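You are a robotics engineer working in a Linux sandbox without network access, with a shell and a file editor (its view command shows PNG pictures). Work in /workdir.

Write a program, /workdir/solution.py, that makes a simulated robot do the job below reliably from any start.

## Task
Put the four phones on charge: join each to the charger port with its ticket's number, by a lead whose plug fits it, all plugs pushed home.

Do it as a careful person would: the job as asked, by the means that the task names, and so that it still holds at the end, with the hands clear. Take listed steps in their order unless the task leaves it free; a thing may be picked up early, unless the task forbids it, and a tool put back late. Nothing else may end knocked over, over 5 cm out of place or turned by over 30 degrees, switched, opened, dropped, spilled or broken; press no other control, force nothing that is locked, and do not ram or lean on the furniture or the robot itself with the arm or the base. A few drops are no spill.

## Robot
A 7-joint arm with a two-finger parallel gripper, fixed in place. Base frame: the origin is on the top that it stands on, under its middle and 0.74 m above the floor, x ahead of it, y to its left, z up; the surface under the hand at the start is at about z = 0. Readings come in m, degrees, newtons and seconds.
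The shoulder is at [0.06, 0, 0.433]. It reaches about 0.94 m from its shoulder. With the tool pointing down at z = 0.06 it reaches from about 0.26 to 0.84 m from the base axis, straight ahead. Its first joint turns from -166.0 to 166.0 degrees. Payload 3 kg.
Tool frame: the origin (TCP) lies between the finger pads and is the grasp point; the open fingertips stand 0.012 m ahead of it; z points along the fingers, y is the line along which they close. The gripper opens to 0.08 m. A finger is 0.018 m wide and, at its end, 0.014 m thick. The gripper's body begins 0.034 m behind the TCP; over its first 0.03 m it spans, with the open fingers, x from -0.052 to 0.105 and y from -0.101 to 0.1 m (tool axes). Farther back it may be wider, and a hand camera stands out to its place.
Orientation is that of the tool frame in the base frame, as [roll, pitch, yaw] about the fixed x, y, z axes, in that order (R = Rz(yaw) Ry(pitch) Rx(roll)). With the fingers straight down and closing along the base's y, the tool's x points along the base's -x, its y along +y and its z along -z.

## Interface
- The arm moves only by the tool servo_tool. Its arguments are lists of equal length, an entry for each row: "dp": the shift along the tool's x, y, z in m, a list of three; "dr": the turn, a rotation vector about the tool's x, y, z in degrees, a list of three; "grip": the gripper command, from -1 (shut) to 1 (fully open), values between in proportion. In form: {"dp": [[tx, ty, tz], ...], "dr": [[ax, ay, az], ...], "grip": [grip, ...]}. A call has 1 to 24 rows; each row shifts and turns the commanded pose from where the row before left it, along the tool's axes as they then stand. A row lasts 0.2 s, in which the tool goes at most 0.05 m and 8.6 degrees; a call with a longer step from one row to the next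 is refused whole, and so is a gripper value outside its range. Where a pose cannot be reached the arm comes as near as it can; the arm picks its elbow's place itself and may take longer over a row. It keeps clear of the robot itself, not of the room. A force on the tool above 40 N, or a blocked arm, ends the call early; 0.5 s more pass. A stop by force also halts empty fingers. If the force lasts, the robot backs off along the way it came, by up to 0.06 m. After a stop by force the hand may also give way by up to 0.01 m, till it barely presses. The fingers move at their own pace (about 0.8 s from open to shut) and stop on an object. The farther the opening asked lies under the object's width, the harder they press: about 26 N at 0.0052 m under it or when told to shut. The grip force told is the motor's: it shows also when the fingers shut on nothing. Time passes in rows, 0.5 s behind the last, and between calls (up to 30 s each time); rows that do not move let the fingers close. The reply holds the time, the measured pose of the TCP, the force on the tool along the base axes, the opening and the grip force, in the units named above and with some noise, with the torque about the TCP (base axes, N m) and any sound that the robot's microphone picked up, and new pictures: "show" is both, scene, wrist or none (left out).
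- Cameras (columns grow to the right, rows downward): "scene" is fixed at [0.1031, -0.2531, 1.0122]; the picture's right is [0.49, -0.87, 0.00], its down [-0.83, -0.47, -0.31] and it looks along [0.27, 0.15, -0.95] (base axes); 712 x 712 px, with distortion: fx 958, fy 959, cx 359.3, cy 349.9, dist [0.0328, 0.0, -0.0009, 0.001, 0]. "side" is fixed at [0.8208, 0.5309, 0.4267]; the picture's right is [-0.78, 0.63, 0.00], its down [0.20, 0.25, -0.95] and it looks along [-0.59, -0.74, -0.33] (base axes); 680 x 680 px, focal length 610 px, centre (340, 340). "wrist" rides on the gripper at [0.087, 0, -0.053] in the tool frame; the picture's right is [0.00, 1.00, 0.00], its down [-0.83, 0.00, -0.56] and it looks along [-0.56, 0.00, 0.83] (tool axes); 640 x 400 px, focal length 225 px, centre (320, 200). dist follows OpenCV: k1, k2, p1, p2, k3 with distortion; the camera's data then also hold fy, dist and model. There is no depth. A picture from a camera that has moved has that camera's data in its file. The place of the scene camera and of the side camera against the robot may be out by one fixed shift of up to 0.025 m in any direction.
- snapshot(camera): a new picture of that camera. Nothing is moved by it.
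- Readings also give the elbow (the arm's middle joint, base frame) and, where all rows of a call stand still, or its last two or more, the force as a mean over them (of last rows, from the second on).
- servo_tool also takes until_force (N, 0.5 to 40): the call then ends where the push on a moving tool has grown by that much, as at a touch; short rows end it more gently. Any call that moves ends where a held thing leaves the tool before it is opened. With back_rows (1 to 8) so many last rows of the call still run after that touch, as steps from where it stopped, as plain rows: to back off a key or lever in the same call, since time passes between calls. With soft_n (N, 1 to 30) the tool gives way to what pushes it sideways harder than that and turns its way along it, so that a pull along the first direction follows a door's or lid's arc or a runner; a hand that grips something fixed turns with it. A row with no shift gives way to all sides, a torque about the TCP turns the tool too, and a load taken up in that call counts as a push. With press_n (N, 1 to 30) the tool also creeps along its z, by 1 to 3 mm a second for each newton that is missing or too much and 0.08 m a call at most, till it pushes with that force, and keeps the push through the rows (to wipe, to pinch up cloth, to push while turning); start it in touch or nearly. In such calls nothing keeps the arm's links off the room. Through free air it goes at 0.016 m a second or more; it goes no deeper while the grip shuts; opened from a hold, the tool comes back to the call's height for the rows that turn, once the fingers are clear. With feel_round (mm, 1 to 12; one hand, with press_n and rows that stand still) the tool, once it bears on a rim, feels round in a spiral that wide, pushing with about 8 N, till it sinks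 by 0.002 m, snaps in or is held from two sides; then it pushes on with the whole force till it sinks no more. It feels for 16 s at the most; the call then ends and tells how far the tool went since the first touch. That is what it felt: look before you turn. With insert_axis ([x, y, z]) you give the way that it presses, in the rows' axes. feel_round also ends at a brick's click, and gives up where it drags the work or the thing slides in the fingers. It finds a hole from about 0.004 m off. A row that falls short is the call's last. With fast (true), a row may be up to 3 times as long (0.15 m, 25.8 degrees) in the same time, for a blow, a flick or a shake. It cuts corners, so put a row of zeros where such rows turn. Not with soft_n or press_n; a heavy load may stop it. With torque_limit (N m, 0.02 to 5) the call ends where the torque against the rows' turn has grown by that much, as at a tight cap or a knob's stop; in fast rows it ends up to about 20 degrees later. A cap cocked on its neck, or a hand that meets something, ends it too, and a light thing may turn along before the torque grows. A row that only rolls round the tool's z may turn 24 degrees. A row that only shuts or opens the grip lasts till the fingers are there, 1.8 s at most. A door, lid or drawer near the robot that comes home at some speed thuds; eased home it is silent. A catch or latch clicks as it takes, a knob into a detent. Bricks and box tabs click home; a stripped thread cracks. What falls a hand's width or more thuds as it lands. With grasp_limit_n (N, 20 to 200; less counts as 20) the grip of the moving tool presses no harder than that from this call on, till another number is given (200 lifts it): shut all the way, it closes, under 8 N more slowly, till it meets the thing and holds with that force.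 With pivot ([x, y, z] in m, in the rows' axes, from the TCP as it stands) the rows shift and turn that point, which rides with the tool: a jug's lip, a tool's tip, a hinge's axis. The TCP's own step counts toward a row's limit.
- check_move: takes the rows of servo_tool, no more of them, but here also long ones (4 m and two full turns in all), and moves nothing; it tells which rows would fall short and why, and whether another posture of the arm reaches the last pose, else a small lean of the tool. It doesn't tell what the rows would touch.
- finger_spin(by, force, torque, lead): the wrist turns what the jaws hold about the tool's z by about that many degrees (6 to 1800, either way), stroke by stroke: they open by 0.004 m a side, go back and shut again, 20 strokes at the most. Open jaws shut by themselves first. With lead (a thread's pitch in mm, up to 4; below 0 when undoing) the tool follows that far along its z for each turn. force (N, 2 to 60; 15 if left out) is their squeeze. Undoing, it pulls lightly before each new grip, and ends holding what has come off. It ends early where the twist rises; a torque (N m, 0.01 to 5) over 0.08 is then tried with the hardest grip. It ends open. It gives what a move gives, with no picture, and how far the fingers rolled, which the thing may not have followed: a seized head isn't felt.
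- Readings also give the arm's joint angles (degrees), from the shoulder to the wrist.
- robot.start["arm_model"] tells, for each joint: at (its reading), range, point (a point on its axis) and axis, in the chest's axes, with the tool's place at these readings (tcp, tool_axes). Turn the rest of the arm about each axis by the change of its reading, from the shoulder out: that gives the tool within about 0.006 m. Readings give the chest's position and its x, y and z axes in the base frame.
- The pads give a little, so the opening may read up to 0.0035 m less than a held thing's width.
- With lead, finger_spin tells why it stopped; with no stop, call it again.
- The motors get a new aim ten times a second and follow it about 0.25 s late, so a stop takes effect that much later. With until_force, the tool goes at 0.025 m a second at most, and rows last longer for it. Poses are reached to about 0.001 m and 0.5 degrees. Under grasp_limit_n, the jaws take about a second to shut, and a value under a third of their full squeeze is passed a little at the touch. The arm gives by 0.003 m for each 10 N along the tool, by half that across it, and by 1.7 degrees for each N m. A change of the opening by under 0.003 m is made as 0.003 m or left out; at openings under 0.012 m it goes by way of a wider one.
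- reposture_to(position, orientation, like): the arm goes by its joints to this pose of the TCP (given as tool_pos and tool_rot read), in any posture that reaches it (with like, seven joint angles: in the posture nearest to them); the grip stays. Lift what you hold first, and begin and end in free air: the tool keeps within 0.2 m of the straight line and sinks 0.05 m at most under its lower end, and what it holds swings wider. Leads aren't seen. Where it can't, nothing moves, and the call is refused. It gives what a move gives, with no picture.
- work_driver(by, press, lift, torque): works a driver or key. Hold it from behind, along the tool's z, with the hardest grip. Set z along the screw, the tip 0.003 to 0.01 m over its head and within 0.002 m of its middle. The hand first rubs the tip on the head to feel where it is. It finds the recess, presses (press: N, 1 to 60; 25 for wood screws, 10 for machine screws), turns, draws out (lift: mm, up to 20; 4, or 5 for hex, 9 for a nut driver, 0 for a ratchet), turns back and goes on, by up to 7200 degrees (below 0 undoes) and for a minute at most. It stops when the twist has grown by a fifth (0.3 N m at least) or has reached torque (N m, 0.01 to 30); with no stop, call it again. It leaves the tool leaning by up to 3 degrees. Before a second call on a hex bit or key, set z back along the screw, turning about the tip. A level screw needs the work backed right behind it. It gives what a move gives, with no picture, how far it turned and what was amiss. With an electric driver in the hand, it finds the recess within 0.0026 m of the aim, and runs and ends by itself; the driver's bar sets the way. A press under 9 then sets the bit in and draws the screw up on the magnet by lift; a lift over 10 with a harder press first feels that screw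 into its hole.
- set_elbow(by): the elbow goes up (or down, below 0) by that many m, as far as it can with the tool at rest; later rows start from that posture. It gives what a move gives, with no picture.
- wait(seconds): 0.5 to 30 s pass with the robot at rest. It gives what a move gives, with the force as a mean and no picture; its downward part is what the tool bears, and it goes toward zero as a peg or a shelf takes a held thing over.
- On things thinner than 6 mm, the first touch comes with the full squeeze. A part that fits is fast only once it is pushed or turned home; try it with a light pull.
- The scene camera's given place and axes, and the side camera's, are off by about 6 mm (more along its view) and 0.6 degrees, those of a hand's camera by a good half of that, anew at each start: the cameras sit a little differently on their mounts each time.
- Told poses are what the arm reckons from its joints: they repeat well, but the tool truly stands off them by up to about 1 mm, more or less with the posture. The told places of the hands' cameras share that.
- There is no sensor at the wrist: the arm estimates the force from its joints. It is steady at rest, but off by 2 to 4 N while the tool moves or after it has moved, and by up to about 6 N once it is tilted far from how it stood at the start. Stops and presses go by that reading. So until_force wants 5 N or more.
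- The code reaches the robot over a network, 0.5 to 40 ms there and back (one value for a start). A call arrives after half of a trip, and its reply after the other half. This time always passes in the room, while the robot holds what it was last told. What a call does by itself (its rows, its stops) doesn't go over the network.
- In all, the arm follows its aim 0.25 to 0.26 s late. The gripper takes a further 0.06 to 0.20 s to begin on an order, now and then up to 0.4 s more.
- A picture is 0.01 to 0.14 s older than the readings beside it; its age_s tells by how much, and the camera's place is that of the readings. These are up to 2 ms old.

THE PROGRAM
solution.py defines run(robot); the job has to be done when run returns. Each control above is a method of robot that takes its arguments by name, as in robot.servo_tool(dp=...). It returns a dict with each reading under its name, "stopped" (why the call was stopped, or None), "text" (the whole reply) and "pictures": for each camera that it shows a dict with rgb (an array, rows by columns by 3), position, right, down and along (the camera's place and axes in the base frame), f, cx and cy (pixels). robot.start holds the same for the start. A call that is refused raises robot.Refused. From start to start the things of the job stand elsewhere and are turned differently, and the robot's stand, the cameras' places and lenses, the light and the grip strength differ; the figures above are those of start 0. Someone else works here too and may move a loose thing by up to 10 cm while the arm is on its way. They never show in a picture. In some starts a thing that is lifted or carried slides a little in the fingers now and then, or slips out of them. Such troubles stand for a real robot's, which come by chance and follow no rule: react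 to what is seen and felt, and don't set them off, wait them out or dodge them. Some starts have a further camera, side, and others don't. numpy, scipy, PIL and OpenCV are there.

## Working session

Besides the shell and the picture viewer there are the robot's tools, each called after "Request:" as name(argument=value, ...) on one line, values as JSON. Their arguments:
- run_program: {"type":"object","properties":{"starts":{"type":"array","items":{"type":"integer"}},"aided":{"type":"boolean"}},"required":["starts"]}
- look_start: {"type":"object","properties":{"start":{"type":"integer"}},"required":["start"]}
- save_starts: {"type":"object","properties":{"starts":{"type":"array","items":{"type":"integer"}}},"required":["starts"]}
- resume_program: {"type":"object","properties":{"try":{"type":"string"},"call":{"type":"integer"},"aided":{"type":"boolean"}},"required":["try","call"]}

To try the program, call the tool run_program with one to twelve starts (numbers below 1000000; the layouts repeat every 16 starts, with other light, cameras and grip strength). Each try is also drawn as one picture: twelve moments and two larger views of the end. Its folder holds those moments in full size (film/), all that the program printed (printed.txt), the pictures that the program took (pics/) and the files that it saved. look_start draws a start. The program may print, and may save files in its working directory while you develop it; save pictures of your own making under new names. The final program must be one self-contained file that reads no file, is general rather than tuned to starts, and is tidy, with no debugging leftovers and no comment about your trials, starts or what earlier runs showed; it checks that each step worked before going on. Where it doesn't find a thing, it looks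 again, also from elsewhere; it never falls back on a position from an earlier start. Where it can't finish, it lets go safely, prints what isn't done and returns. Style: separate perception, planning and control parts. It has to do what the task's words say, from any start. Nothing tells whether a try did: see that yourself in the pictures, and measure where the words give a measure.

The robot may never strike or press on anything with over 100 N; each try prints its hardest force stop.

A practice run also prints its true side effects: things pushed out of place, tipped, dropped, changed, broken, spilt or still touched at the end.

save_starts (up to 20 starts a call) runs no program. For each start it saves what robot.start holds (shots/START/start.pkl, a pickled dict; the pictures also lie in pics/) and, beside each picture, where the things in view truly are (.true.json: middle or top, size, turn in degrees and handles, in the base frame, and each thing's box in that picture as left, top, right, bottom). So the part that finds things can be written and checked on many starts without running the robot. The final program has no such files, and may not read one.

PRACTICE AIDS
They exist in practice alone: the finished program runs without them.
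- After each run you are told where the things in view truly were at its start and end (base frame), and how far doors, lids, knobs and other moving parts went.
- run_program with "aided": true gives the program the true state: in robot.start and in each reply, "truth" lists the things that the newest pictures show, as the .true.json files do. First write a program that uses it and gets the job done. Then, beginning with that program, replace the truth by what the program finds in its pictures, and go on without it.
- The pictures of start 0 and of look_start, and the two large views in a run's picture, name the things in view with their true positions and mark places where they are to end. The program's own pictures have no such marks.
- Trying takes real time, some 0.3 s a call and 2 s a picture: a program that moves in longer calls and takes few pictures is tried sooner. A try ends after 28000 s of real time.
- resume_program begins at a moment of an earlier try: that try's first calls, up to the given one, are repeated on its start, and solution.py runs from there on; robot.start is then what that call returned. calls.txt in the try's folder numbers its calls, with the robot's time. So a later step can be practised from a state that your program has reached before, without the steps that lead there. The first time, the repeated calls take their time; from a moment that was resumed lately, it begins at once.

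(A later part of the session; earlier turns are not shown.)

```bash
cd /workdir && wc -l src/*.py && grep -c '' runs/008_start20/log.txt && grep -E '^(>>|<<)' runs/008_start20/log.txt | cut -c1-170 | head -120
```

```text
  128 src/a_geometry.py
   73 src/b_camera.py
  172 src/c_rack.py
  185 src/d_plugs.py
  228 src/e_plan.py
   79 src/g_arm.py
  388 src/h_job.py
 1253 total
1349
<< find_rack  = None
<< read_rack  = [[phone 3,phone 1,phone 4,phone 2],[port 3,port 1,port 4,port 2]]
<< find_leads  = [End(round,[7.5, -4.699999809265137]),End(flat,[13.800000190734863, -6.0]),End(round,[11.199999809265137, -4.0]),End(flat,[10.399999618530273, -11.300000
<< roll_for [phone 3] = 0.0000
<< roll_for [phone 1] = 0.0000
<< roll_for [phone 4] = 0.0000
<< roll_for [phone 2] = -22.0000
>> advance [End(flat,[13.800000190734863, -6.0])] call 32 t 30.5
<< find  = [mat,Plug(flat,[0.5372, 0.251, 0.004],-89,q0.94)]
<< touch_mat  = 0.0004
<< take [[Grip(lean 8,h-89,along 0,cost 0.4)],[0.0098,0.0128],0.0010] = Grip(lean 8,h-89,along 0,cost 0.4)
<< measure_held [End(flat,[13.800000190734863, -6.0]),P[12.0, 0.0, 11.9]] = P[12.9, 0.9, 12.0]
<< plug_in  = True
>> advance [End(flat,[13.800000190734863, -6.0])] call 61 t 74.7
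<< draw_out  = P[32.0, 0.3, 12.3]
<< measure_held [End(flat,[13.800000190734863, -6.0]),P[32.0, 0.3, 12.3]] = P[31.2, 0.4, 12.2]
<< plug_in  = False
>> lay_down [End(flat,[13.800000190734863, -6.0])] call 91 t 112.5
<< touch_mat  = -0.0027
>> advance [End(flat,[13.800000190734863, -6.0])] call 96 t 120.7
<< find  = [mat,Plug(flat,[0.4162, 0.2457, 0.004],-97,q0.94)]
<< touch_mat  = 0.0002
<< take [[Grip(lean 8,h-97,along 0,cost 0.4)],[0.0098,0.0128],0.0010] = Grip(lean 8,h-97,along 0,cost 0.4)
<< measure_held [End(flat,[13.800000190734863, -6.0]),P[12.0, 0.0, 11.9]] = P[13.4, 1.1, 12.1]
<< plug_in  = True
>> advance [End(flat,[13.800000190734863, -6.0])] call 124 t 155.1
<< draw_out  = P[31.4, 1.2, 12.2]
<< measure_held [End(flat,[13.800000190734863, -6.0]),P[31.4, 1.2, 12.2]] = P[30.5, 0.7, 11.8]
<< plug_in  = False
>> lay_down [End(flat,[13.800000190734863, -6.0])] call 154 t 192.2
<< touch_mat  = -0.0026
>> advance [End(flat,[13.800000190734863, -6.0])] call 159 t 201.4
<< find  = [mat,Plug(flat,[0.4792, 0.2926, 0.004],-89,q0.95)]
<< touch_mat  = 0.0002
<< take [[Grip(lean 8,h-89,along 0,cost 0.4)],[0.0098,0.0128],0.0010] = Grip(lean 8,h-89,along 0,cost 0.4)
<< measure_held [End(flat,[13.800000190734863, -6.0]),P[12.0, 0.0, 11.9]] = P[13.8, 0.9, 12.2]
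<< plug_in  = True
>> advance [End(flat,[13.800000190734863, -6.0])] call 181 t 232.1
<< draw_out  = P[32.0, 1.7, 12.6]
<< measure_held [End(flat,[13.800000190734863, -6.0]),P[32.0, 1.7, 12.6]] = P[31.4, 0.8, 12.1]
<< plug_in  = False
>> lay_down [End(flat,[13.800000190734863, -6.0])] call 211 t 269.6
<< touch_mat  = -0.0030
>> advance [End(flat,[13.800000190734863, -6.0])] call 216 t 277.9
<< find  = [None,None]
>> tow [End(flat,[13.800000190734863, -6.0]),None] call 237 t 328.5
<< find  = [mat,Plug(wide,[0.4542, 0.2248, 0.004],-72,q0.92)]
<< touch_mat  = 0.0001
<< take [[Grip(lean 6,h130,along 17,cost 1.7)],[0.0012,0.0075],0.0004] = Grip(lean 6,h130,along 17,cost 1.7)
>> advance [End(flat,[13.800000190734863, -6.0])] call 279 t 359.2
<< find  = [mat,Plug(flat,[0.4411, 0.2888, 0.004],177,q0.94)]
<< touch_mat  = 0.0004
<< take [[Grip(lean 8,h177,along 0,cost 0.4)],[0.0098,0.0128],0.0010] = Grip(lean 8,h177,along 0,cost 0.4)
<< measure_held [End(flat,[13.800000190734863, -6.0]),P[12.0, 0.0, 11.9]] = P[10.9, 1.0, 11.8]
<< plug_in  = True
>> advance [End(wide,[13.800000190734863, -6.0])] call 316 t 419.8
<< find  = [mat,Plug(wide,[0.5245, 0.186, 0.004],-173,q0.92)]
>> tow [End(wide,[13.800000190734863, -6.0]),Plug(wide,[0.5245, 0.186, 0.004],-173,q0.92)] call 319 t 421.7
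<< touch_mat  = 0.0002
<< take [[Grip(lean 6,h-148,along 15,cost 1.5)],[0.0012,0.0075],0.0004] = Grip(lean 6,h-148,along 15,cost 1.5)
>> advance [End(wide,[13.800000190734863, -6.0])] call 351 t 448.5
<< find  = [mat,Plug(wide,[0.4543, 0.243, 0.004],-131,q0.93)]
<< touch_mat  = 0.0006
<< take [[Grip(lean 8,h-131,along 0,cost 0.4)],[0.0138,0.0168],0.0010] = Grip(lean 8,h-131,along 0,cost 0.4)
<< measure_held [End(wide,[13.800000190734863, -6.0]),P[12.0, 0.0, 11.9]] = P[12.3, 0.9, 12.0]
<< plug_in  = False
>> lay_down [End(wide,[13.800000190734863, -6.0])] call 393 t 504.6
<< touch_mat  = -0.0020
>> advance [End(wide,[13.800000190734863, -6.0])] call 398 t 511.6
<< find  = [mat,Plug(wide,[0.5208, 0.2154, 0.004],-97,q0.94)]
<< touch_mat  = 0.0002
<< take [[Grip(lean 20,h-97,along 0,cost 1.0)],[0.0138,0.0168],0.0010] = Grip(lean 20,h-97,along 0,cost 1.0)
<< measure_held [End(wide,[13.800000190734863, -6.0]),P[10.7, 0.0, 16.0]] = None
>> lay_down [End(wide,[13.800000190734863, -6.0])] call 415 t 530.2
<< touch_mat  = 0.0006
>> advance [End(wide,[13.800000190734863, -6.0])] call 420 t 536.4
<< find  = [mat,Plug(wide,[0.4427, 0.2178, 0.004],-121,q0.91)]
<< touch_mat  = 0.0002
<< take [[Grip(lean 20,h-121,along 0,cost 1.0)],[0.0138,0.0168],0.0010] = Grip(lean 20,h-121,along 0,cost 1.0)
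<< measure_held [End(wide,[13.800000190734863, -6.0]),P[10.7, -0.0, 16.0]] = None
>> lay_down [End(wide,[13.800000190734863, -6.0])] call 436 t 553.4
<< touch_mat  = 0.0007
>> advance [End(wide,[13.800000190734863, -6.0])] call 441 t 560.4
<< find  = [mat,Plug(wide,[0.5053, 0.2174, 0.004],-96,q0.95)]
<< touch_mat  = 0.0002
<< take [[Grip(lean 20,h-96,along 0,cost 1.0)],[0.0138,0.0168],0.0010] = Grip(lean 20,h-96,along 0,cost 1.0)
<< measure_held [End(wide,[13.800000190734863, -6.0]),P[10.7, 0.0, 16.0]] = None
>> lay_down [End(wide,[13.800000190734863, -6.0])] call 458 t 578.6
<< touch_mat  = 0.0004
>> advance [End(wide,[13.800000190734863, -6.0])] call 463 t 585.0
<< find  = [mat,Plug(wide,[0.4424, 0.2165, 0.004],-118,q0.91)]
<< touch_mat  = 0.0002
<< take [[Grip(lean 20,h-118,along 0,cost 1.0)],[0.0138,0.0168],0.0010] = Grip(lean 20,h-118,along 0,cost 1.0)
<< measure_held [End(wide,[13.800000190734863, -6.0]),P[10.7, 0.0, 16.0]] = None
>> lay_down [End(wide,[13.800000190734863, -6.0])] call 479 t 602.6
<< touch_mat  = 0.0003
>> advance [End(wide,[13.800000190734863, -6.0])] call 484 t 609.5
<< find  = [mat,Plug(wide,[0.5052, 0.2186, 0.004],-94,q0.94)]
<< touch_mat  = 0.0000
<< take [[Grip(lean 20,h-94,along 0,cost 1.0)],[0.0138,0.0168],0.0010] = Grip(lean 20,h-94,along 0,cost 1.0)
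<< measure_held [End(wide,[13.800000190734863, -6.0]),P[10.7, 0.0, 16.0]] = None
>> lay_down [End(wide,[13.800000190734863, -6.0])] call 501 t 628.7
<< touch_mat  = 0.0002
>> advance [End(wide,[13.800000190734863, -6.0])] call 506 t 635.1
<< find  = [mat,Plug(wide,[0.4418, 0.216, 0.004],-117,q0.91)]
<< touch_mat  = 0.0000
<< take [[Grip(lean 20,h-117,along 0,cost 1.0)],[0.0138,0.0168],0.0010] = Grip(lean 20,h-117,along 0,cost 1.0)
<< measure_held [End(wide,[13.800000190734863, -6.0]),P[10.7, 0.0, 16.0]] = None
>> lay_down [End(wide,[13.800000190734863, -6.0])] call 522 t 653.5
<< touch_mat  = 0.0011
>> advance [End(wide,[11.199999809265137, -4.0])] call 527 t 660.3
<< find  = [mat,Plug(wide,[0.3706, 0.2083, 0.004],-81,q0.97)]
<< touch_mat  = 0.0001
<< take [[Grip(lean 20,h-81,along 0,cost 1.0)],[0.0138,0.0168],0.0010] = Grip(lean 20,h-81,along 0,cost 1.0)
<< measure_held [End(wide,[11.199999809265137, -4.0]),P[10.7, 0.0, 16.0]] = None
>> lay_down [End(wide,[11.199999809265137, -4.0])] call 544 t 678.6
<< touch_mat  = 0.0008
>> advance [End(wide,[11.199999809265137, -4.0])] call 549 t 685.1
<< find  = [mat,Plug(wide,[0.4256, 0.2186, 0.004],-88,q0.94)]
<< touch_mat  = 0.0001
```

```bash
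cd /workdir && cat src/h_job.py
```

```text
# ======================================================================================
# The job
# ======================================================================================

class GiveUp(Exception):
    """The job can't go on."""


TRAVEL_HEIGHT = 0.105
SEARCH = np.array([(0, 0), (0, 0), (0, -1.3), (1.2, 0), (-1.2, 0), (0, 1.3), (0, -2.5)]) / 1000


class Job:
    def __init__(self, robot):
        self.robot, self.arm = robot, Arm(robot)
        self.rack = self.hue = self.ground = None
        self.phones, self.ends = [], []

    @property
    def taken(self):
        return [end.sits_in for end in self.ends if end.sits_in]

    # ---- Getting about and looking

    def route(self, goal):
        """Up, across and down to the goal."""
        here = self.arm.aim
        return [pose.shifted(Z * (TRAVEL_HEIGHT - pose.p[2])) for pose in (here, goal)
                if pose.p[2] < TRAVEL_HEIGHT - 0.005] + [goal]

    def travel(self, *options):
        """Goes to the first of the poses that can be reached; tells whether there was one."""
        for goal in options:
            if self.arm.can_reach(*self.route(goal)) and self.arm.move(*self.route(goal), rest=1):
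                return True
        return False

    def look_from(self, at, yaw=0.0, lean=34.0):
        """A picture from a place in the rack frame, or from as near to it as the arm gets."""
        self.arm.gap = FULL_OPENING
        pose = self.rack * camera_pose(at, yaw - 90.0, lean)
        inward = unit((0.5, 0.0, 0.3) - pose.p)
        self.travel(*(pose.shifted(inward * back) for back in (0.0, 0.03, 0.06, 0.1, 0.16)))
        return self.arm.look()

    def look_at_mat(self, x, y, height):
        mat = MatView(self.look_from((x, y, height)), self.hue)
        self.ground.update(mat)
        return mat

    def plugs_in(self, mat):
        under = self.rack.inverse()(mat.view.pose.p)
        plugs = find_plugs(mat, self.rack, under[:2], (0.95 * under[2], 0.7 * under[2]))
        seats = [socket.seat(self.rack)(-X * BODY_LENGTH / 2) for socket in self.taken]
        shadows = [mat.view.on_level(mat.view.project(seat), 0.004) for seat in seats]
        return [plug for plug in plugs if all(np.linalg.norm(plug.middle - shadow) > 0.014 for shadow in shadows)]

    # ---- Taking stock

    def find_rack(self):
        pictures = self.robot.start["pictures"]
        views = (View(pictures[name]) for name in ("wrist", "scene", "side") if name in pictures)
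        for view in itertools.chain(views, self.wide_views()):
            rack = spot_rack(view)
            if rack is not None:
                self.rack = rack
                rack = spot_rack(self.look_from((0.0, -0.02, 0.26)))
            if rack is not None:
                self.rack = rack
                return
        raise GiveUp("the charger was not found")

    def wide_views(self):
        for azimuth in (0, 35, -35, 70, -70):
            if self.travel(camera_pose(turn(Z, azimuth) @ (0.42, 0.0, 0.45), azimuth + 180.0, 34.0)):
                yield self.arm.look()
                yield View(self.robot.snapshot(camera="scene")["pictures"]["scene"])

    def read_rack(self):
        """Measures the rack and the camera's mount, and returns the phones' sockets and their ports."""
        views, sides = [self.arm.look()], {}
        for shift in (0.0, 0.025, -0.02):
            views.append(self.look_from((0.1 + shift, -0.04, 0.2 + shift), -60.0, 25.0))
            views.append(self.look_from((-0.04 - shift, -0.04, 0.2 + shift), 30.0, 25.0))
            for side in (-1, 1):
                sides[side] = self.socket_view(side * 0.157, shift)
                views.append(sides[side])
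            self.rack, self.arm.mount, count, error = fit_rack(views, self.rack)
            numbers = match_tickets(views, self.rack)
            sockets = [read_socket(sides[np.sign(x)], self.rack, x) for x, _ in CRADLES]
            if count >= 14 and error < 0.2 and numbers is not None and all(sockets):
                phones = [Socket(f"the phone with ticket {number + 1}", kind, np.array([x, 0.0, SOCKET_Z]))
                          for number, (kind, x) in zip(numbers, sockets)]
                return phones, [Socket(f"port {number + 1}", WIDE, np.array([PORT_X[number], 0.0, PORT_Z]))
                                for number in numbers]
        raise GiveUp("the tickets or the sockets could not be read")

    def socket_view(self, x, shift=0.0):
        return self.look_from((np.clip(x, -0.11, 0.14), 0.1 + shift, 0.17 + abs(shift)), 0.0, 52.0)

    def roll_for(self, socket):
        """The least roll of the hand with which it gets to a socket."""
        seat = socket.seat(self.rack).shifted(-X * 0.002)
        if any(self.can_serve(socket, lean) for lean in (8, 20, 32)):
            return 0.0
        away = -np.sign(self.rack.R[0, 0])
        for roll in (22, 28, 32, 35, 38):
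            if self.arm.can_reach(*self.route(seat * tail_grip(away * roll))):
                return away * roll
        return away * 38

    def can_serve(self, socket, lean):
        """Whether the hand, holding a plug by its body at this lean, can push it into the socket."""
        hand = socket.seat(self.rack) * Pose(np.array([-0.011, 0.0, 0.01]), hand_axes(0.0, lean))
        return self.arm.can_reach(*self.route(hand.shifted(-X * 0.002)))

    def find_leads(self):
        views = [self.look_from((x, 0.1, 0.26)) for x in (0.17, -0.1)]
        self.hue, self.ground = mat_hue(views, self.rack), Ground(self.rack)
        mats, plugs, ends = [MatView(view, self.hue) for view in views], [], None
        further = (self.look_at_mat(x, y, 0.22) for y in (0.07, 0.19) for x in (-0.17, 0.04, 0.25))
        for count, mat in enumerate(itertools.chain(mats, further)):
            self.ground.update(mat)
            plugs += self.plugs_in(mat)
            ends = sort_into_leads(plugs, [phone.kind for phone in self.phones])
            if count and ends and all(end.seen and end.other.seen for end in ends):
                break
        if not ends:
            raise GiveUp("a fitting lead was not found for every phone")
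        return ends

    def find(self, end):
        """A fresh close view of a loose plug: the view and the plug, or two Nones."""
        places = [(x, y, 0.26) for y in (0.09, 0.2) for x in (-0.13, 0.04, 0.2)]
        if end.seen:
            last = self.rack.inverse()(end.seen.middle)
            places.sort(key=lambda place: np.hypot(place[0] - last[0], place[1] - last[1]))
            places.insert(0, (last[0], last[1] + 0.01, 0.2))
        for _ in range(9):
            if not places:
                break
            x, y, height = places.pop(0)
            mat = self.look_at_mat(x, y, height)
            plugs = self.plugs_in(mat)
            for other in self.ends:
                options = [plug for plug in plugs if other.matches(plug) and self.owner(plug) is other]
                other.seen = max(options, key=lambda plug: plug.quality, default=other.seen)
            if any(plug is end.seen for plug in plugs):
                found = self.rack.inverse()(end.seen.middle)
                if height < 0.21 and np.hypot(found[0] - x, found[1] - y) < 0.06:
                    return mat, end.seen
                places.insert(0, (found[0], found[1] + 0.01, 0.2))
        return None, None

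    def owner(self, plug):
        """The end whose kind and colour this plug has."""
        return min((end for end in self.ends if end.kind is plug.kind),
                   key=lambda end: np.linalg.norm(end.colour - plug.colour))

    # ---- Taking up and laying down

    def touch_mat(self, hand):
        """Lowers the hand from above this pose till the fingertips touch; gives the height of the touch over it."""
        self.arm.move(hand.shifted(Z * 0.012), step=0.02)
        self.arm.push(-Z * 0.018, 6.0, step=0.0018)
        return self.arm.aim.p[2] - hand.p[2]

    def take(self, grips, width, clearance):
        """Closes the fingers with the first grip in reach; gives it if they hold something that wide."""
        for grip in grips[:12]:
            route = self.route(grip.hand.shifted(Z * 0.03))
            if not self.arm.can_reach(*route, grip.hand):
                continue
            self.arm.gap = grip.opening
            if not self.arm.move(*route):
                return None
            level = self.touch_mat(grip.hand)
            self.arm.move(self.arm.aim.shifted(Z * clearance))
            if level < 0.0045:
                self.arm.set_fingers(0.0)
                if width[0] < self.arm.opening < width[1]:
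                    return grip
            self.let_go(grip.opening)
            return None
        return None

    def let_go(self, opening, way=Z):
        self.arm.set_fingers(opening)
        self.arm.move(self.arm.aim.shifted(way * 0.025), step=0.015)

    def holds(self, width):
        return abs(self.arm.opening - width) < 0.002

    def pick(self, end, grips):
        """Takes a plug off the mat; gives its pose in the tool frame, or None."""
        grip = self.take(grips, (end.kind.width - 0.0022, end.kind.width + 0.0008), TOUCH_GAP)
        if grip is None:
            return None
        hand = self.arm.aim
        self.arm.move(hand.shifted(Z * 0.01), hand.shifted(Z * 0.04 - unit(hand.R[:, 0] * (1, 1, 0)) * 0.015), step=0.012)
        return grip.held.shifted(-hand.R.T @ Z * TOUCH_GAP)

    def lay_down(self, end):
        """Lays the plug in the fingers on a clear part of the mat, pointing at the rack."""
        anchor = self.rack(end.other.sits_in.place) if end.other.sits_in else None
        spot = self.ground.free_spot(self.arm.aim.p * (1, 1, 0), anchor)
        hand = hand_on_mat(spot, heading_of(-self.rack.R[:, 1]), 12.0)
        height = max(self.arm.aim.p[2], 0.07)
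        self.arm.move(self.arm.aim.shifted(Z * (height - self.arm.aim.p[2])),
                      hand.shifted(Z * (height - hand.p[2]) - self.rack.R[:, 1] * 0.015), step=0.025)
        self.touch_mat(hand.shifted(Z * 0.003))
        self.let_go(end.kind.width + 0.01)
        end.seen = Plug(end.kind, self.rack * level_pose(self.rack.inverse()(spot), -90.0))

    def tow(self, end, plug):
        """Draws a plug that can't be taken as it lies (or, with None, isn't in sight) to a better place by its cord."""
        start = plug or (Plug(end.other.kind, end.other.sits_in.seat(self.rack)) if end.other.sits_in
                         else self.find(end.other)[1])
        if start is None:
            return
        anchor = self.rack(end.other.sits_in.place) if end.other.sits_in else None
        for behind, aside, height in ((0.07, 0.0, 0.2), (0.16, 0.0, 0.24), (0.2, 0.07, 0.3), (0.2, -0.07, 0.3)):
            x, y, _ = self.rack.inverse()(start.pose((-behind, aside, 0.0)))
            mat = self.look_at_mat(x, y + 0.02, height)
            cord = trace_cord(mat, start)
            cord = cord if plug else cord[:15:-1]
            grips = cord_grips(mat, cord, np.arange(1, len(cord) - 1), self.rack, self.taken)
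            grips = [grip for grip in grips[:25] if self.arm.can_reach(*self.route(grip.hand))][:1]
            if grips:
                break
        else:
            return
        along = grips[0].along
        chain = np.vstack([plug.middle * (1, 1, 0) + Z * 0.002, cord[:along + 1]]) if plug else cord[:along + 1]
        slack = (CORD_LENGTH - along * CORD_STEP if plug else (len(cord) + 16 - along) * CORD_STEP) - 0.05
        if not self.take(grips, (0.0012, 0.0075), 0.0004):
            return
        raised = self.arm.aim.shifted(Z * 0.025)
        for spot in self.ground.tows(chain, anchor, slack)[:12]:
            swing = wrap(heading_of(chain[-1] - spot) - heading_of(chain[0] - chain[-1])) if along < 12 else 0.0
            if plug and along < 12:
                swing = wrap(heading_of(-self.rack.R[:, 1]) - heading_of(chain[0] - chain[-1]))
            hand = Pose(np.array([spot[0], spot[1], grips[0].hand.p[2]]), turn(Z, swing) @ raised.R)
            middle = Pose((raised.p + hand.p + Z * 0.025) / 2, raised.R)
            if (has_room(hand, 0.02, self.rack, self.taken) and abs(wrist_turn(hand)) < 155
                    and self.arm.can_reach(raised, middle, hand.shifted(Z * 0.025), hand)):
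                self.arm.move(raised, middle, hand.shifted(Z * 0.025), step=0.015)
                if end.seen:
                    towed = unit(chain[-1] - spot) * min(along * CORD_STEP + 0.02, np.linalg.norm(chain[0] - spot))
                    end.seen = Plug(end.kind, level_pose(spot + towed, heading_of(towed)))
                break
        self.arm.move(Pose(self.arm.aim.p * (1, 1, 0) + Z * (grips[0].hand.p[2] + 0.006), self.arm.aim.R), step=0.01)
        self.let_go(0.016)

    # ---- Plugging

    def carry(self, held, socket):
        """Brings the plug in the fingers to a place in front of a socket; tells whether it got there."""
        gate = socket.seat(self.rack).nudged([-0.05, 0, 0, 0, 0, 0]) * held.inverse()
        here = self.arm.aim
        low = min(hand(HAND_POINTS)[:, 2].min() - hand.p[2] for hand in (here, gate))
        height = max(0.062, 0.055 - low)
        out = self.rack.R[:, 1] * max(0.07 - self.rack.inverse()(here.p)[1], 0.0)
        for aside, rise in ((0.0, 0.0), (0.07, 0.0), (0.07, 0.05)):
            up, over = (hand.shifted(Z * (height + rise - hand.p[2])) for hand in (here, gate))
            path = [up, up.shifted(out + X * aside), over.shifted(self.rack.R[:, 1] * 0.01), over]
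            if self.arm.can_reach(*path, gate):
                return self.arm.move(*path, step=0.025, swing=6.0, rest=1)
        return False

    def measure_held(self, end, held):
        """The pose in the tool frame of the plug in the fingers, or None if it isn't where it should be."""
        view = self.arm.look()
        plug = fit_plug(MatView(view, self.hue), end.kind, view.tool * held, (0.002, 0.001, 0.0, 0.0, 0.0, 0.0))
        seen = view.tool.inverse() * plug.pose
        return seen if plug.quality > 0.6 and np.linalg.norm(seen.p - held.p) < 0.003 else None

    def plug_in(self, end, held, socket):
        """Feels for the socket and pushes the plug home; tells whether it is."""
        arm, seat, width = self.arm, socket.seat(self.rack), self.arm.opening
        inward, tip = seat.R[:, 0], end.kind.tip_length

        def left_to_go():
            return (seat.p - (arm.pose * held).p) @ inward

        for aside, up in SEARCH:
            ready = seat.nudged([-tip - 0.004, aside, up, 0, 0, 0]) * held.inverse()
            above = [ready.shifted(Z * (arm.aim.p[2] - ready.p[2]) - inward * 0.004)] if arm.aim.p[2] > ready.p[2] + 0.006 else []
            if not arm.move(*above, ready.shifted(-inward * 0.003), ready, step=0.012) or not self.holds(width):
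                break
            arm.push(inward * (tip + 0.011), 6.0, step=0.0015)
            snapped = arm.heard("snap")
            for force in (19.0, 25.0):
                if tip - left_to_go() > 0.0021:
                    arm.push(inward * (left_to_go() + 0.014), force)
                    snapped = snapped or arm.heard("snap")
                    if left_to_go() < (0.0016 if snapped else 0.0):
                        return True
            if snapped:
                return True
            arm.move(arm.aim.shifted(-inward * (tip + 0.006 - left_to_go())), step=0.006)
        arm.move(arm.aim.shifted(-inward * 0.025), step=0.01)
        return False

    def deliver(self, end, held, socket):
        """Carries the plug in the fingers to a socket and plugs it in, or else lays it down again."""
        width = self.arm.opening
        if self.carry(held, socket) and self.holds(width):
            held = self.measure_held(end, held)
            if held and self.plug_in(end, held, socket):
                end.sits_in = socket
                self.let_go(max(width, 0.009) + 0.005, unit(-self.arm.aim.R[:, 2] + self.rack.R[:, 1] * 0.05))
                return
        if self.arm.opening > 0.002:
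            self.lay_down(end)
        else:
            end.seen = Plug(end.kind, level_pose(self.arm.aim.p * (1, 1, 0), 0.0))

    def draw_out(self, end):
        """Takes a plug out of the helper socket by its strain relief, with the hand rolled; gives its pose in the tool frame."""
        socket = end.sits_in
        self.recheck(socket)
        seat, grip = socket.seat(self.rack), tail_grip(end.socket.roll)
        hand = seat * grip
        self.arm.gap = 0.02
        if not self.travel(hand.shifted(-hand.R[:, 2] * 0.025)):
            return None
        self.arm.move(hand, step=0.008, rest=1)
        self.arm.set_fingers(0.0)
        if not 0.003 < self.arm.opening < 0.0065:
            self.let_go(0.02, -hand.R[:, 2])
            return None
        held = self.arm.pose.inverse() * seat
        self.arm.move(hand.shifted(-seat.R[:, 0] * 0.03), step=0.004)
        end.sits_in = None
        return held

    def recheck(self, socket):
        pass

    def advance(self, end):
        """Does the next thing that brings a plug nearer to its socket."""
        if end.sits_in:
            held = self.draw_out(end)
            if held:
                self.deliver(end, held, end.socket)
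            return
        socket = helper_for(end.socket, self.phones) if end.socket.roll else end.socket
        mat, plug = self.find(end)
        grips = plug_grips(mat, plug, self.rack, self.taken) if plug else []
        leans = {lean for lean in {grip.lean for grip in grips} if self.can_serve(socket, lean)}
        grips = [grip for grip in grips if grip.lean in leans]
        grips = next(([grip] for grip in grips[:10] if self.arm.can_reach(*self.route(grip.hand))), [])
        if not grips:
            self.tow(end, plug)
            return
        held = self.pick(end, grips)
        if held:
            self.deliver(end, held, socket)

    def do(self):
        self.find_rack()
        self.phones, ports = self.read_rack()
        leads = self.find_leads()
        for phone in self.phones:
            phone.roll = self.roll_for(phone)
        self.ends = share_out(leads, self.phones, ports, self.rack)
        while todo := [end for end in self.ends if end.sits_in is not end.socket and end.turns < 8]:
            todo[0].turns += 1
            self.advance(todo[0])

    def stand_clear(self):
        self.arm.set_fingers(max(self.arm.gap, 0.022))
        self.arm.move(self.arm.aim.shifted(Z * max(0.2 - self.arm.aim.p[2], 0.01)))


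def run(robot):
    job = Job(robot)
    try:
        job.do()
    except (GiveUp, robot.Refused) as reason:
        print(f"Stopped: {reason}.")
    job.stand_clear()
    undone = [end.socket.name for end in job.ends if end.sits_in is not end.socket]
    if undone or not job.ends:
        print("Not done: no plug is home in " + (", ".join(undone) or "any socket") + ".")
    else:
        print("All four phones are joined to their ports.")
```

```bash
cd /workdir && cat src/a_geometry.py src/g_arm.py devlog.py dev.py
```

```text
"""Put four phones on charge: join each to the charger port with its ticket's number.

Parts: geometry and the sizes of things, perception, planning, control, and the job itself.
Lengths are in metres and angles in degrees unless a name says otherwise.
"""
import itertools
from dataclasses import dataclass, field
from functools import cached_property

import cv2
import numpy as np
from scipy import ndimage
from scipy.optimize import least_squares, linear_sum_assignment
from scipy.spatial.transform import Rotation
from scipy.special import expit

# ======================================================================================
# Geometry and the sizes of things
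# ======================================================================================

X, Y, Z = np.eye(3)

# Rack frame: x along the rack, y out of the sockets, z up; origin on the mat, under the
# middle of the charger's face.
PORT_X = (0.051, 0.017, -0.017, -0.051)
PORT_Z = 0.0385
LABEL_Y, LABEL_Z, LABEL_HALF = -0.0224, 0.064, (0.0139, 0.01615)
CRADLES = ((0.197, -0.1027), (0.118, -0.0835), (-0.118, -0.0835), (-0.197, -0.1027))
TICKET_Z, TICKET_HALF = 0.042, (0.01755, 0.0166)
SOCKET_Z = 0.035


@dataclass(frozen=True)
class Kind:
    """A kind of plug. Its frame: origin on the shoulder where the tip leaves the body, x to the tip."""
    name: str
    width: float
    thickness: float
    tip_length: float
    tip_width: float
    tip_thickness: float


WIDE = Kind("wide", 0.016, 0.008, 0.009, 0.012, 0.0045)
FLAT = Kind("flat", 0.012, 0.008, 0.0065, 0.0083, 0.0026)
ROUND = Kind("round", 0.009, 0.009, 0.014, 0.003, 0.003)
KINDS = (WIDE, FLAT, ROUND)
BODY_LENGTH, TAIL_LENGTH = 0.022, 0.032
CORD_WIDTH, CORD_LENGTH, CORD_STEP = 0.0036, 0.38, 0.005

# The hand, in the tool frame.
FULL_OPENING = 0.08
CAMERA_AT = np.array([0.087, 0.0, -0.053])
FINGER = np.array([(side * x, y, z) for side in (-1, 1) for x, y, z in (
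    (0.009, 0.0, 0.012), (0.009, 0.013, 0.012), (0.009, 0.0, -0.009), (0.0105, 0.025, -0.034),
    (0.0105, 0.002, -0.034))])
PALM_EDGE = np.array([0.018, 0.0, -0.034])


def unit(v):
    return np.asarray(v, float) / np.linalg.norm(v)


def turn(axis, degrees):
    return Rotation.from_rotvec(unit(axis) * np.radians(degrees)).as_matrix()


def heading_of(v):
    return float(np.degrees(np.arctan2(v[1], v[0])))


def wrap(degrees):
    return (degrees + 180.0) % 360.0 - 180.0


@dataclass
class Pose:
    """A frame: its origin p and its axes R (as columns)."""
    p: np.ndarray
    R: np.ndarray

    def __call__(self, points):
        return np.asarray(points, float) @ self.R.T + self.p

    def __mul__(self, other):
        return Pose(self(other.p), self.R @ other.R)

    def inverse(self):
        return Pose(-self.R.T @ self.p, self.R.T)

    def shifted(self, by):
        return Pose(self.p + by, self.R)

    def nudged(self, change):
        """Shifted by change[:3] and turned by change[3:] (radians), along its own axes."""
        return self * Pose(np.asarray(change[:3], float), Rotation.from_rotvec(change[3:]).as_matrix())


def level_pose(p, heading):
    return Pose(np.asarray(p, float), turn(Z, heading))


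def hand_axes(heading, lean=0.0, roll=0.0):
    """Tool axes for fingers down and the camera toward heading, leaning back and rolled."""
    return turn(Z, heading) @ turn(X, roll) @ np.diag([1.0, -1.0, -1.0]) @ turn(Y, lean)


def wrist_turn(pose):
    """How far the camera is turned from facing the robot, which is the middle of the wrist's range."""
    return wrap(heading_of(np.cross(Z, pose.R[:, 1])) - heading_of(pose.p) - 180.0)


def by_the_front(start, goal):
    """The goal, behind a waypoint if the short way round would pass the end of the wrist's range."""
    swing = wrist_turn(goal) - wrist_turn(start)
    if abs(swing) < 130:
        return [goal]
    middle = (start.p + goal.p) / 2
    middle[2] = max(start.p[2], goal.p[2])
    return [Pose(middle, hand_axes(heading_of(middle) + 180.0 + wrist_turn(start) + swing / 2, 15.0)), goal]


def camera_pose(at, heading, lean):
    """The tool pose that puts the hand camera at a point."""
    axes = hand_axes(heading, lean)
    return Pose(np.asarray(at, float) - axes @ CAMERA_AT, axes)


# ======================================================================================
# Control: the arm
# ======================================================================================

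class Arm:
    """Straight moves, the fingers and pictures. Keeps track of the pose last commanded."""

    def __init__(self, robot):
        self.robot, self.reading = robot, robot.start
        self.aim, self.gap = self.pose, FULL_OPENING
        self.mount = np.zeros(6)

    @property
    def pose(self):
        axes = Rotation.from_euler("xyz", self.reading["tool_rot"], degrees=True).as_matrix()
        return Pose(np.array(self.reading["tool_pos"], float), axes)

    @property
    def opening(self):
        return self.reading["gripper_width"]

    def rows(self, goals, step, swing):
        rows, start = [], self.aim
        for goal in goals:
            for end in by_the_front(start, goal):
                change = Rotation.from_matrix(start.R.T @ end.R).as_rotvec()
                shift = end.p - start.p
                count = int(np.ceil(max(1, np.linalg.norm(shift) / step, np.degrees(np.linalg.norm(change)) / swing)))
                for k in range(count):
                    axes = start.R @ Rotation.from_rotvec(change * k / count).as_matrix()
                    rows.append(np.append(axes.T @ shift, np.degrees(change)) / count)
                start = end
        return rows

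    def arguments(self, rows):
        return dict(dp=[row[:3].tolist() for row in rows], dr=[row[3:].tolist() for row in rows],
                    grip=[float(np.clip(2 * self.gap / FULL_OPENING - 1, -1, 1))] * len(rows))

    def can_reach(self, *goals):
        rows = self.rows(goals, 0.05, 8.5)
        for stretch in (2, 4, 8):
            if len(rows) > 24:
                rows = self.rows(goals, 0.05 * stretch, 8.5 * stretch)
        try:
            return "every row is in reach" in self.robot.check_move(**self.arguments(rows))["text"]
        except self.robot.Refused:
            return False

    def move(self, *goals, step=0.04, swing=8.0, rest=0, **options):
        """Goes through the goals in straight lines; tells whether it got to the last one."""
        rows = self.rows(goals, step, swing) + [np.zeros(6)] * rest
        for first in range(0, len(rows), 24):
            self.reading = self.robot.servo_tool(**self.arguments(rows[first:first + 24]), **options)
            if self.reading["stopped"]:
                break
        error = self.pose.inverse() * goals[-1]
        arrived = (not self.reading["stopped"] and np.linalg.norm(error.p) < 0.003
                   and Rotation.from_matrix(error.R).magnitude() < np.radians(2))
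        self.aim = goals[-1] if arrived else self.pose
        return arrived

    def push(self, way, force, step=0.002):
        """Goes along way until the force has grown by that much; tells whether it did."""
        start = self.aim
        self.move(start.shifted(way), step=step, until_force=force)
        if self.reading["stopped"]:
            self.aim = start.shifted(unit(way) * ((self.pose.p - start.p) @ unit(way)))
        return bool(self.reading["stopped"])

    def set_fingers(self, gap):
        self.gap = gap
        self.reading = self.robot.servo_tool(**self.arguments([np.zeros(6)]))

    def heard(self, sound):
        return sound in str(self.reading.get("heard"))

    def look(self):
        picture = self.robot.snapshot(camera="wrist")["pictures"]["wrist"]
        return View(picture, self.pose, self.opening, self.mount)
import pickle as _pickle
class Logged:
    def __init__(s,robot):
        s.r=robot;s.start=robot.start;s.Refused=robot.Refused;s.log=[('start','',robot.start)];s.tag='';s.txt=[];s.npic=0;s.n=0
    def pr(s,*a): s.txt.append(' '.join(map(str,a)))
    def __getattr__(s,name):
        f=getattr(s.r,name)
        def call(**k):
            l=f(**k);s.n+=1
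            if name=='check_move':
                s.lastcheck=l['text'];return l
            s.log.append((name,s.tag,l))
            if 'tool_pos' in l and name!='snapshot':
                s.pr(s.n,s.tag,'t',l['time'],l['tool_pos'],l['tool_rot'],'F',l['wrist_force'],'w',l['gripper_width'],l.get('heard') or '',(l['stopped'] or '')[:70])
            else: s.pr(s.n,s.tag,name)
            return l
        return call
    def truth(s,name):
        for _,_,l in s.log[::-1]:
            for t in l.get('truth') or []:
                if t['name']==name: return t
    def save(s):
        _pickle.dump(s.log,open('log.pkl','wb'));open('log.txt','w').write('\n'.join(s.txt)+'\n')
_run=run
def _fmt(a):
    if isinstance(a,End): return f'End({a.kind.name},{np.round(a.colour,1).tolist()})'
    if isinstance(a,Socket): return a.name.replace('the phone with ticket','phone')
    if isinstance(a,Plug): return f'Plug({a.kind.name},{np.round(a.middle,4).tolist()},{heading_of(a.pose.R[:,0]):.0f},q{a.quality:.2f})'
    if isinstance(a,Pose): return f'P{np.round(a.p*1000,1).tolist()}'
    if isinstance(a,Grip): return f'Grip(lean {a.lean},h{heading_of(np.cross(Z,a.hand.R[:,1])):.0f},along {a.along},cost {a.cost:.1f})'
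    if isinstance(a,(list,tuple)): return '['+','.join(_fmt(x) for x in a[:8])+']'
    if isinstance(a,(float,np.floating)): return f'{a:.4f}'
    if isinstance(a,MatView): return 'mat'
    return str(a)[:60]
def run(robot):
    r=Logged(robot);state=[]
    def wrapm(name):
        f=getattr(Job,name)
        def g(self,*a):
            old=r.tag;r.tag=name
            if name in('advance','tow','lay_down'): r.pr('>>',name,_fmt(a),'call',r.n,'t',self.arm.reading['time'])
            if name in ('measure_held','plug_in'): r.log.append(('state',name,dict(kind=a[0].kind.name,held=(a[1].p,a[1].R),hue=self.hue,mount=self.arm.mount,rack=(self.rack.p,self.rack.R),seat=a[2].place if len(a)>2 else None)))
            if name=='advance': r.log.append(('state',name,dict(hue=self.hue,mount=self.arm.mount,rack=(self.rack.p,self.rack.R))))
            out=f(self,*a);r.tag=old
            if name not in('advance','tow','lay_down','carry') or out is False: r.pr('<<',name,_fmt(a) if name in('measure_held','roll_for','take') else '','=',_fmt(out))
            return out
        setattr(Job,name,g)
    for n in 'find_rack read_rack find_leads roll_for find touch_mat take lay_down tow carry measure_held plug_in draw_out advance'.split(): wrapm(n)
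    try: _run(r)
    finally:
        for _,_,l in r.log:
            for c,p in list((l.get('pictures') or {}).items()):
                if c!='wrist': del l['pictures'][c]
        r.save()
```

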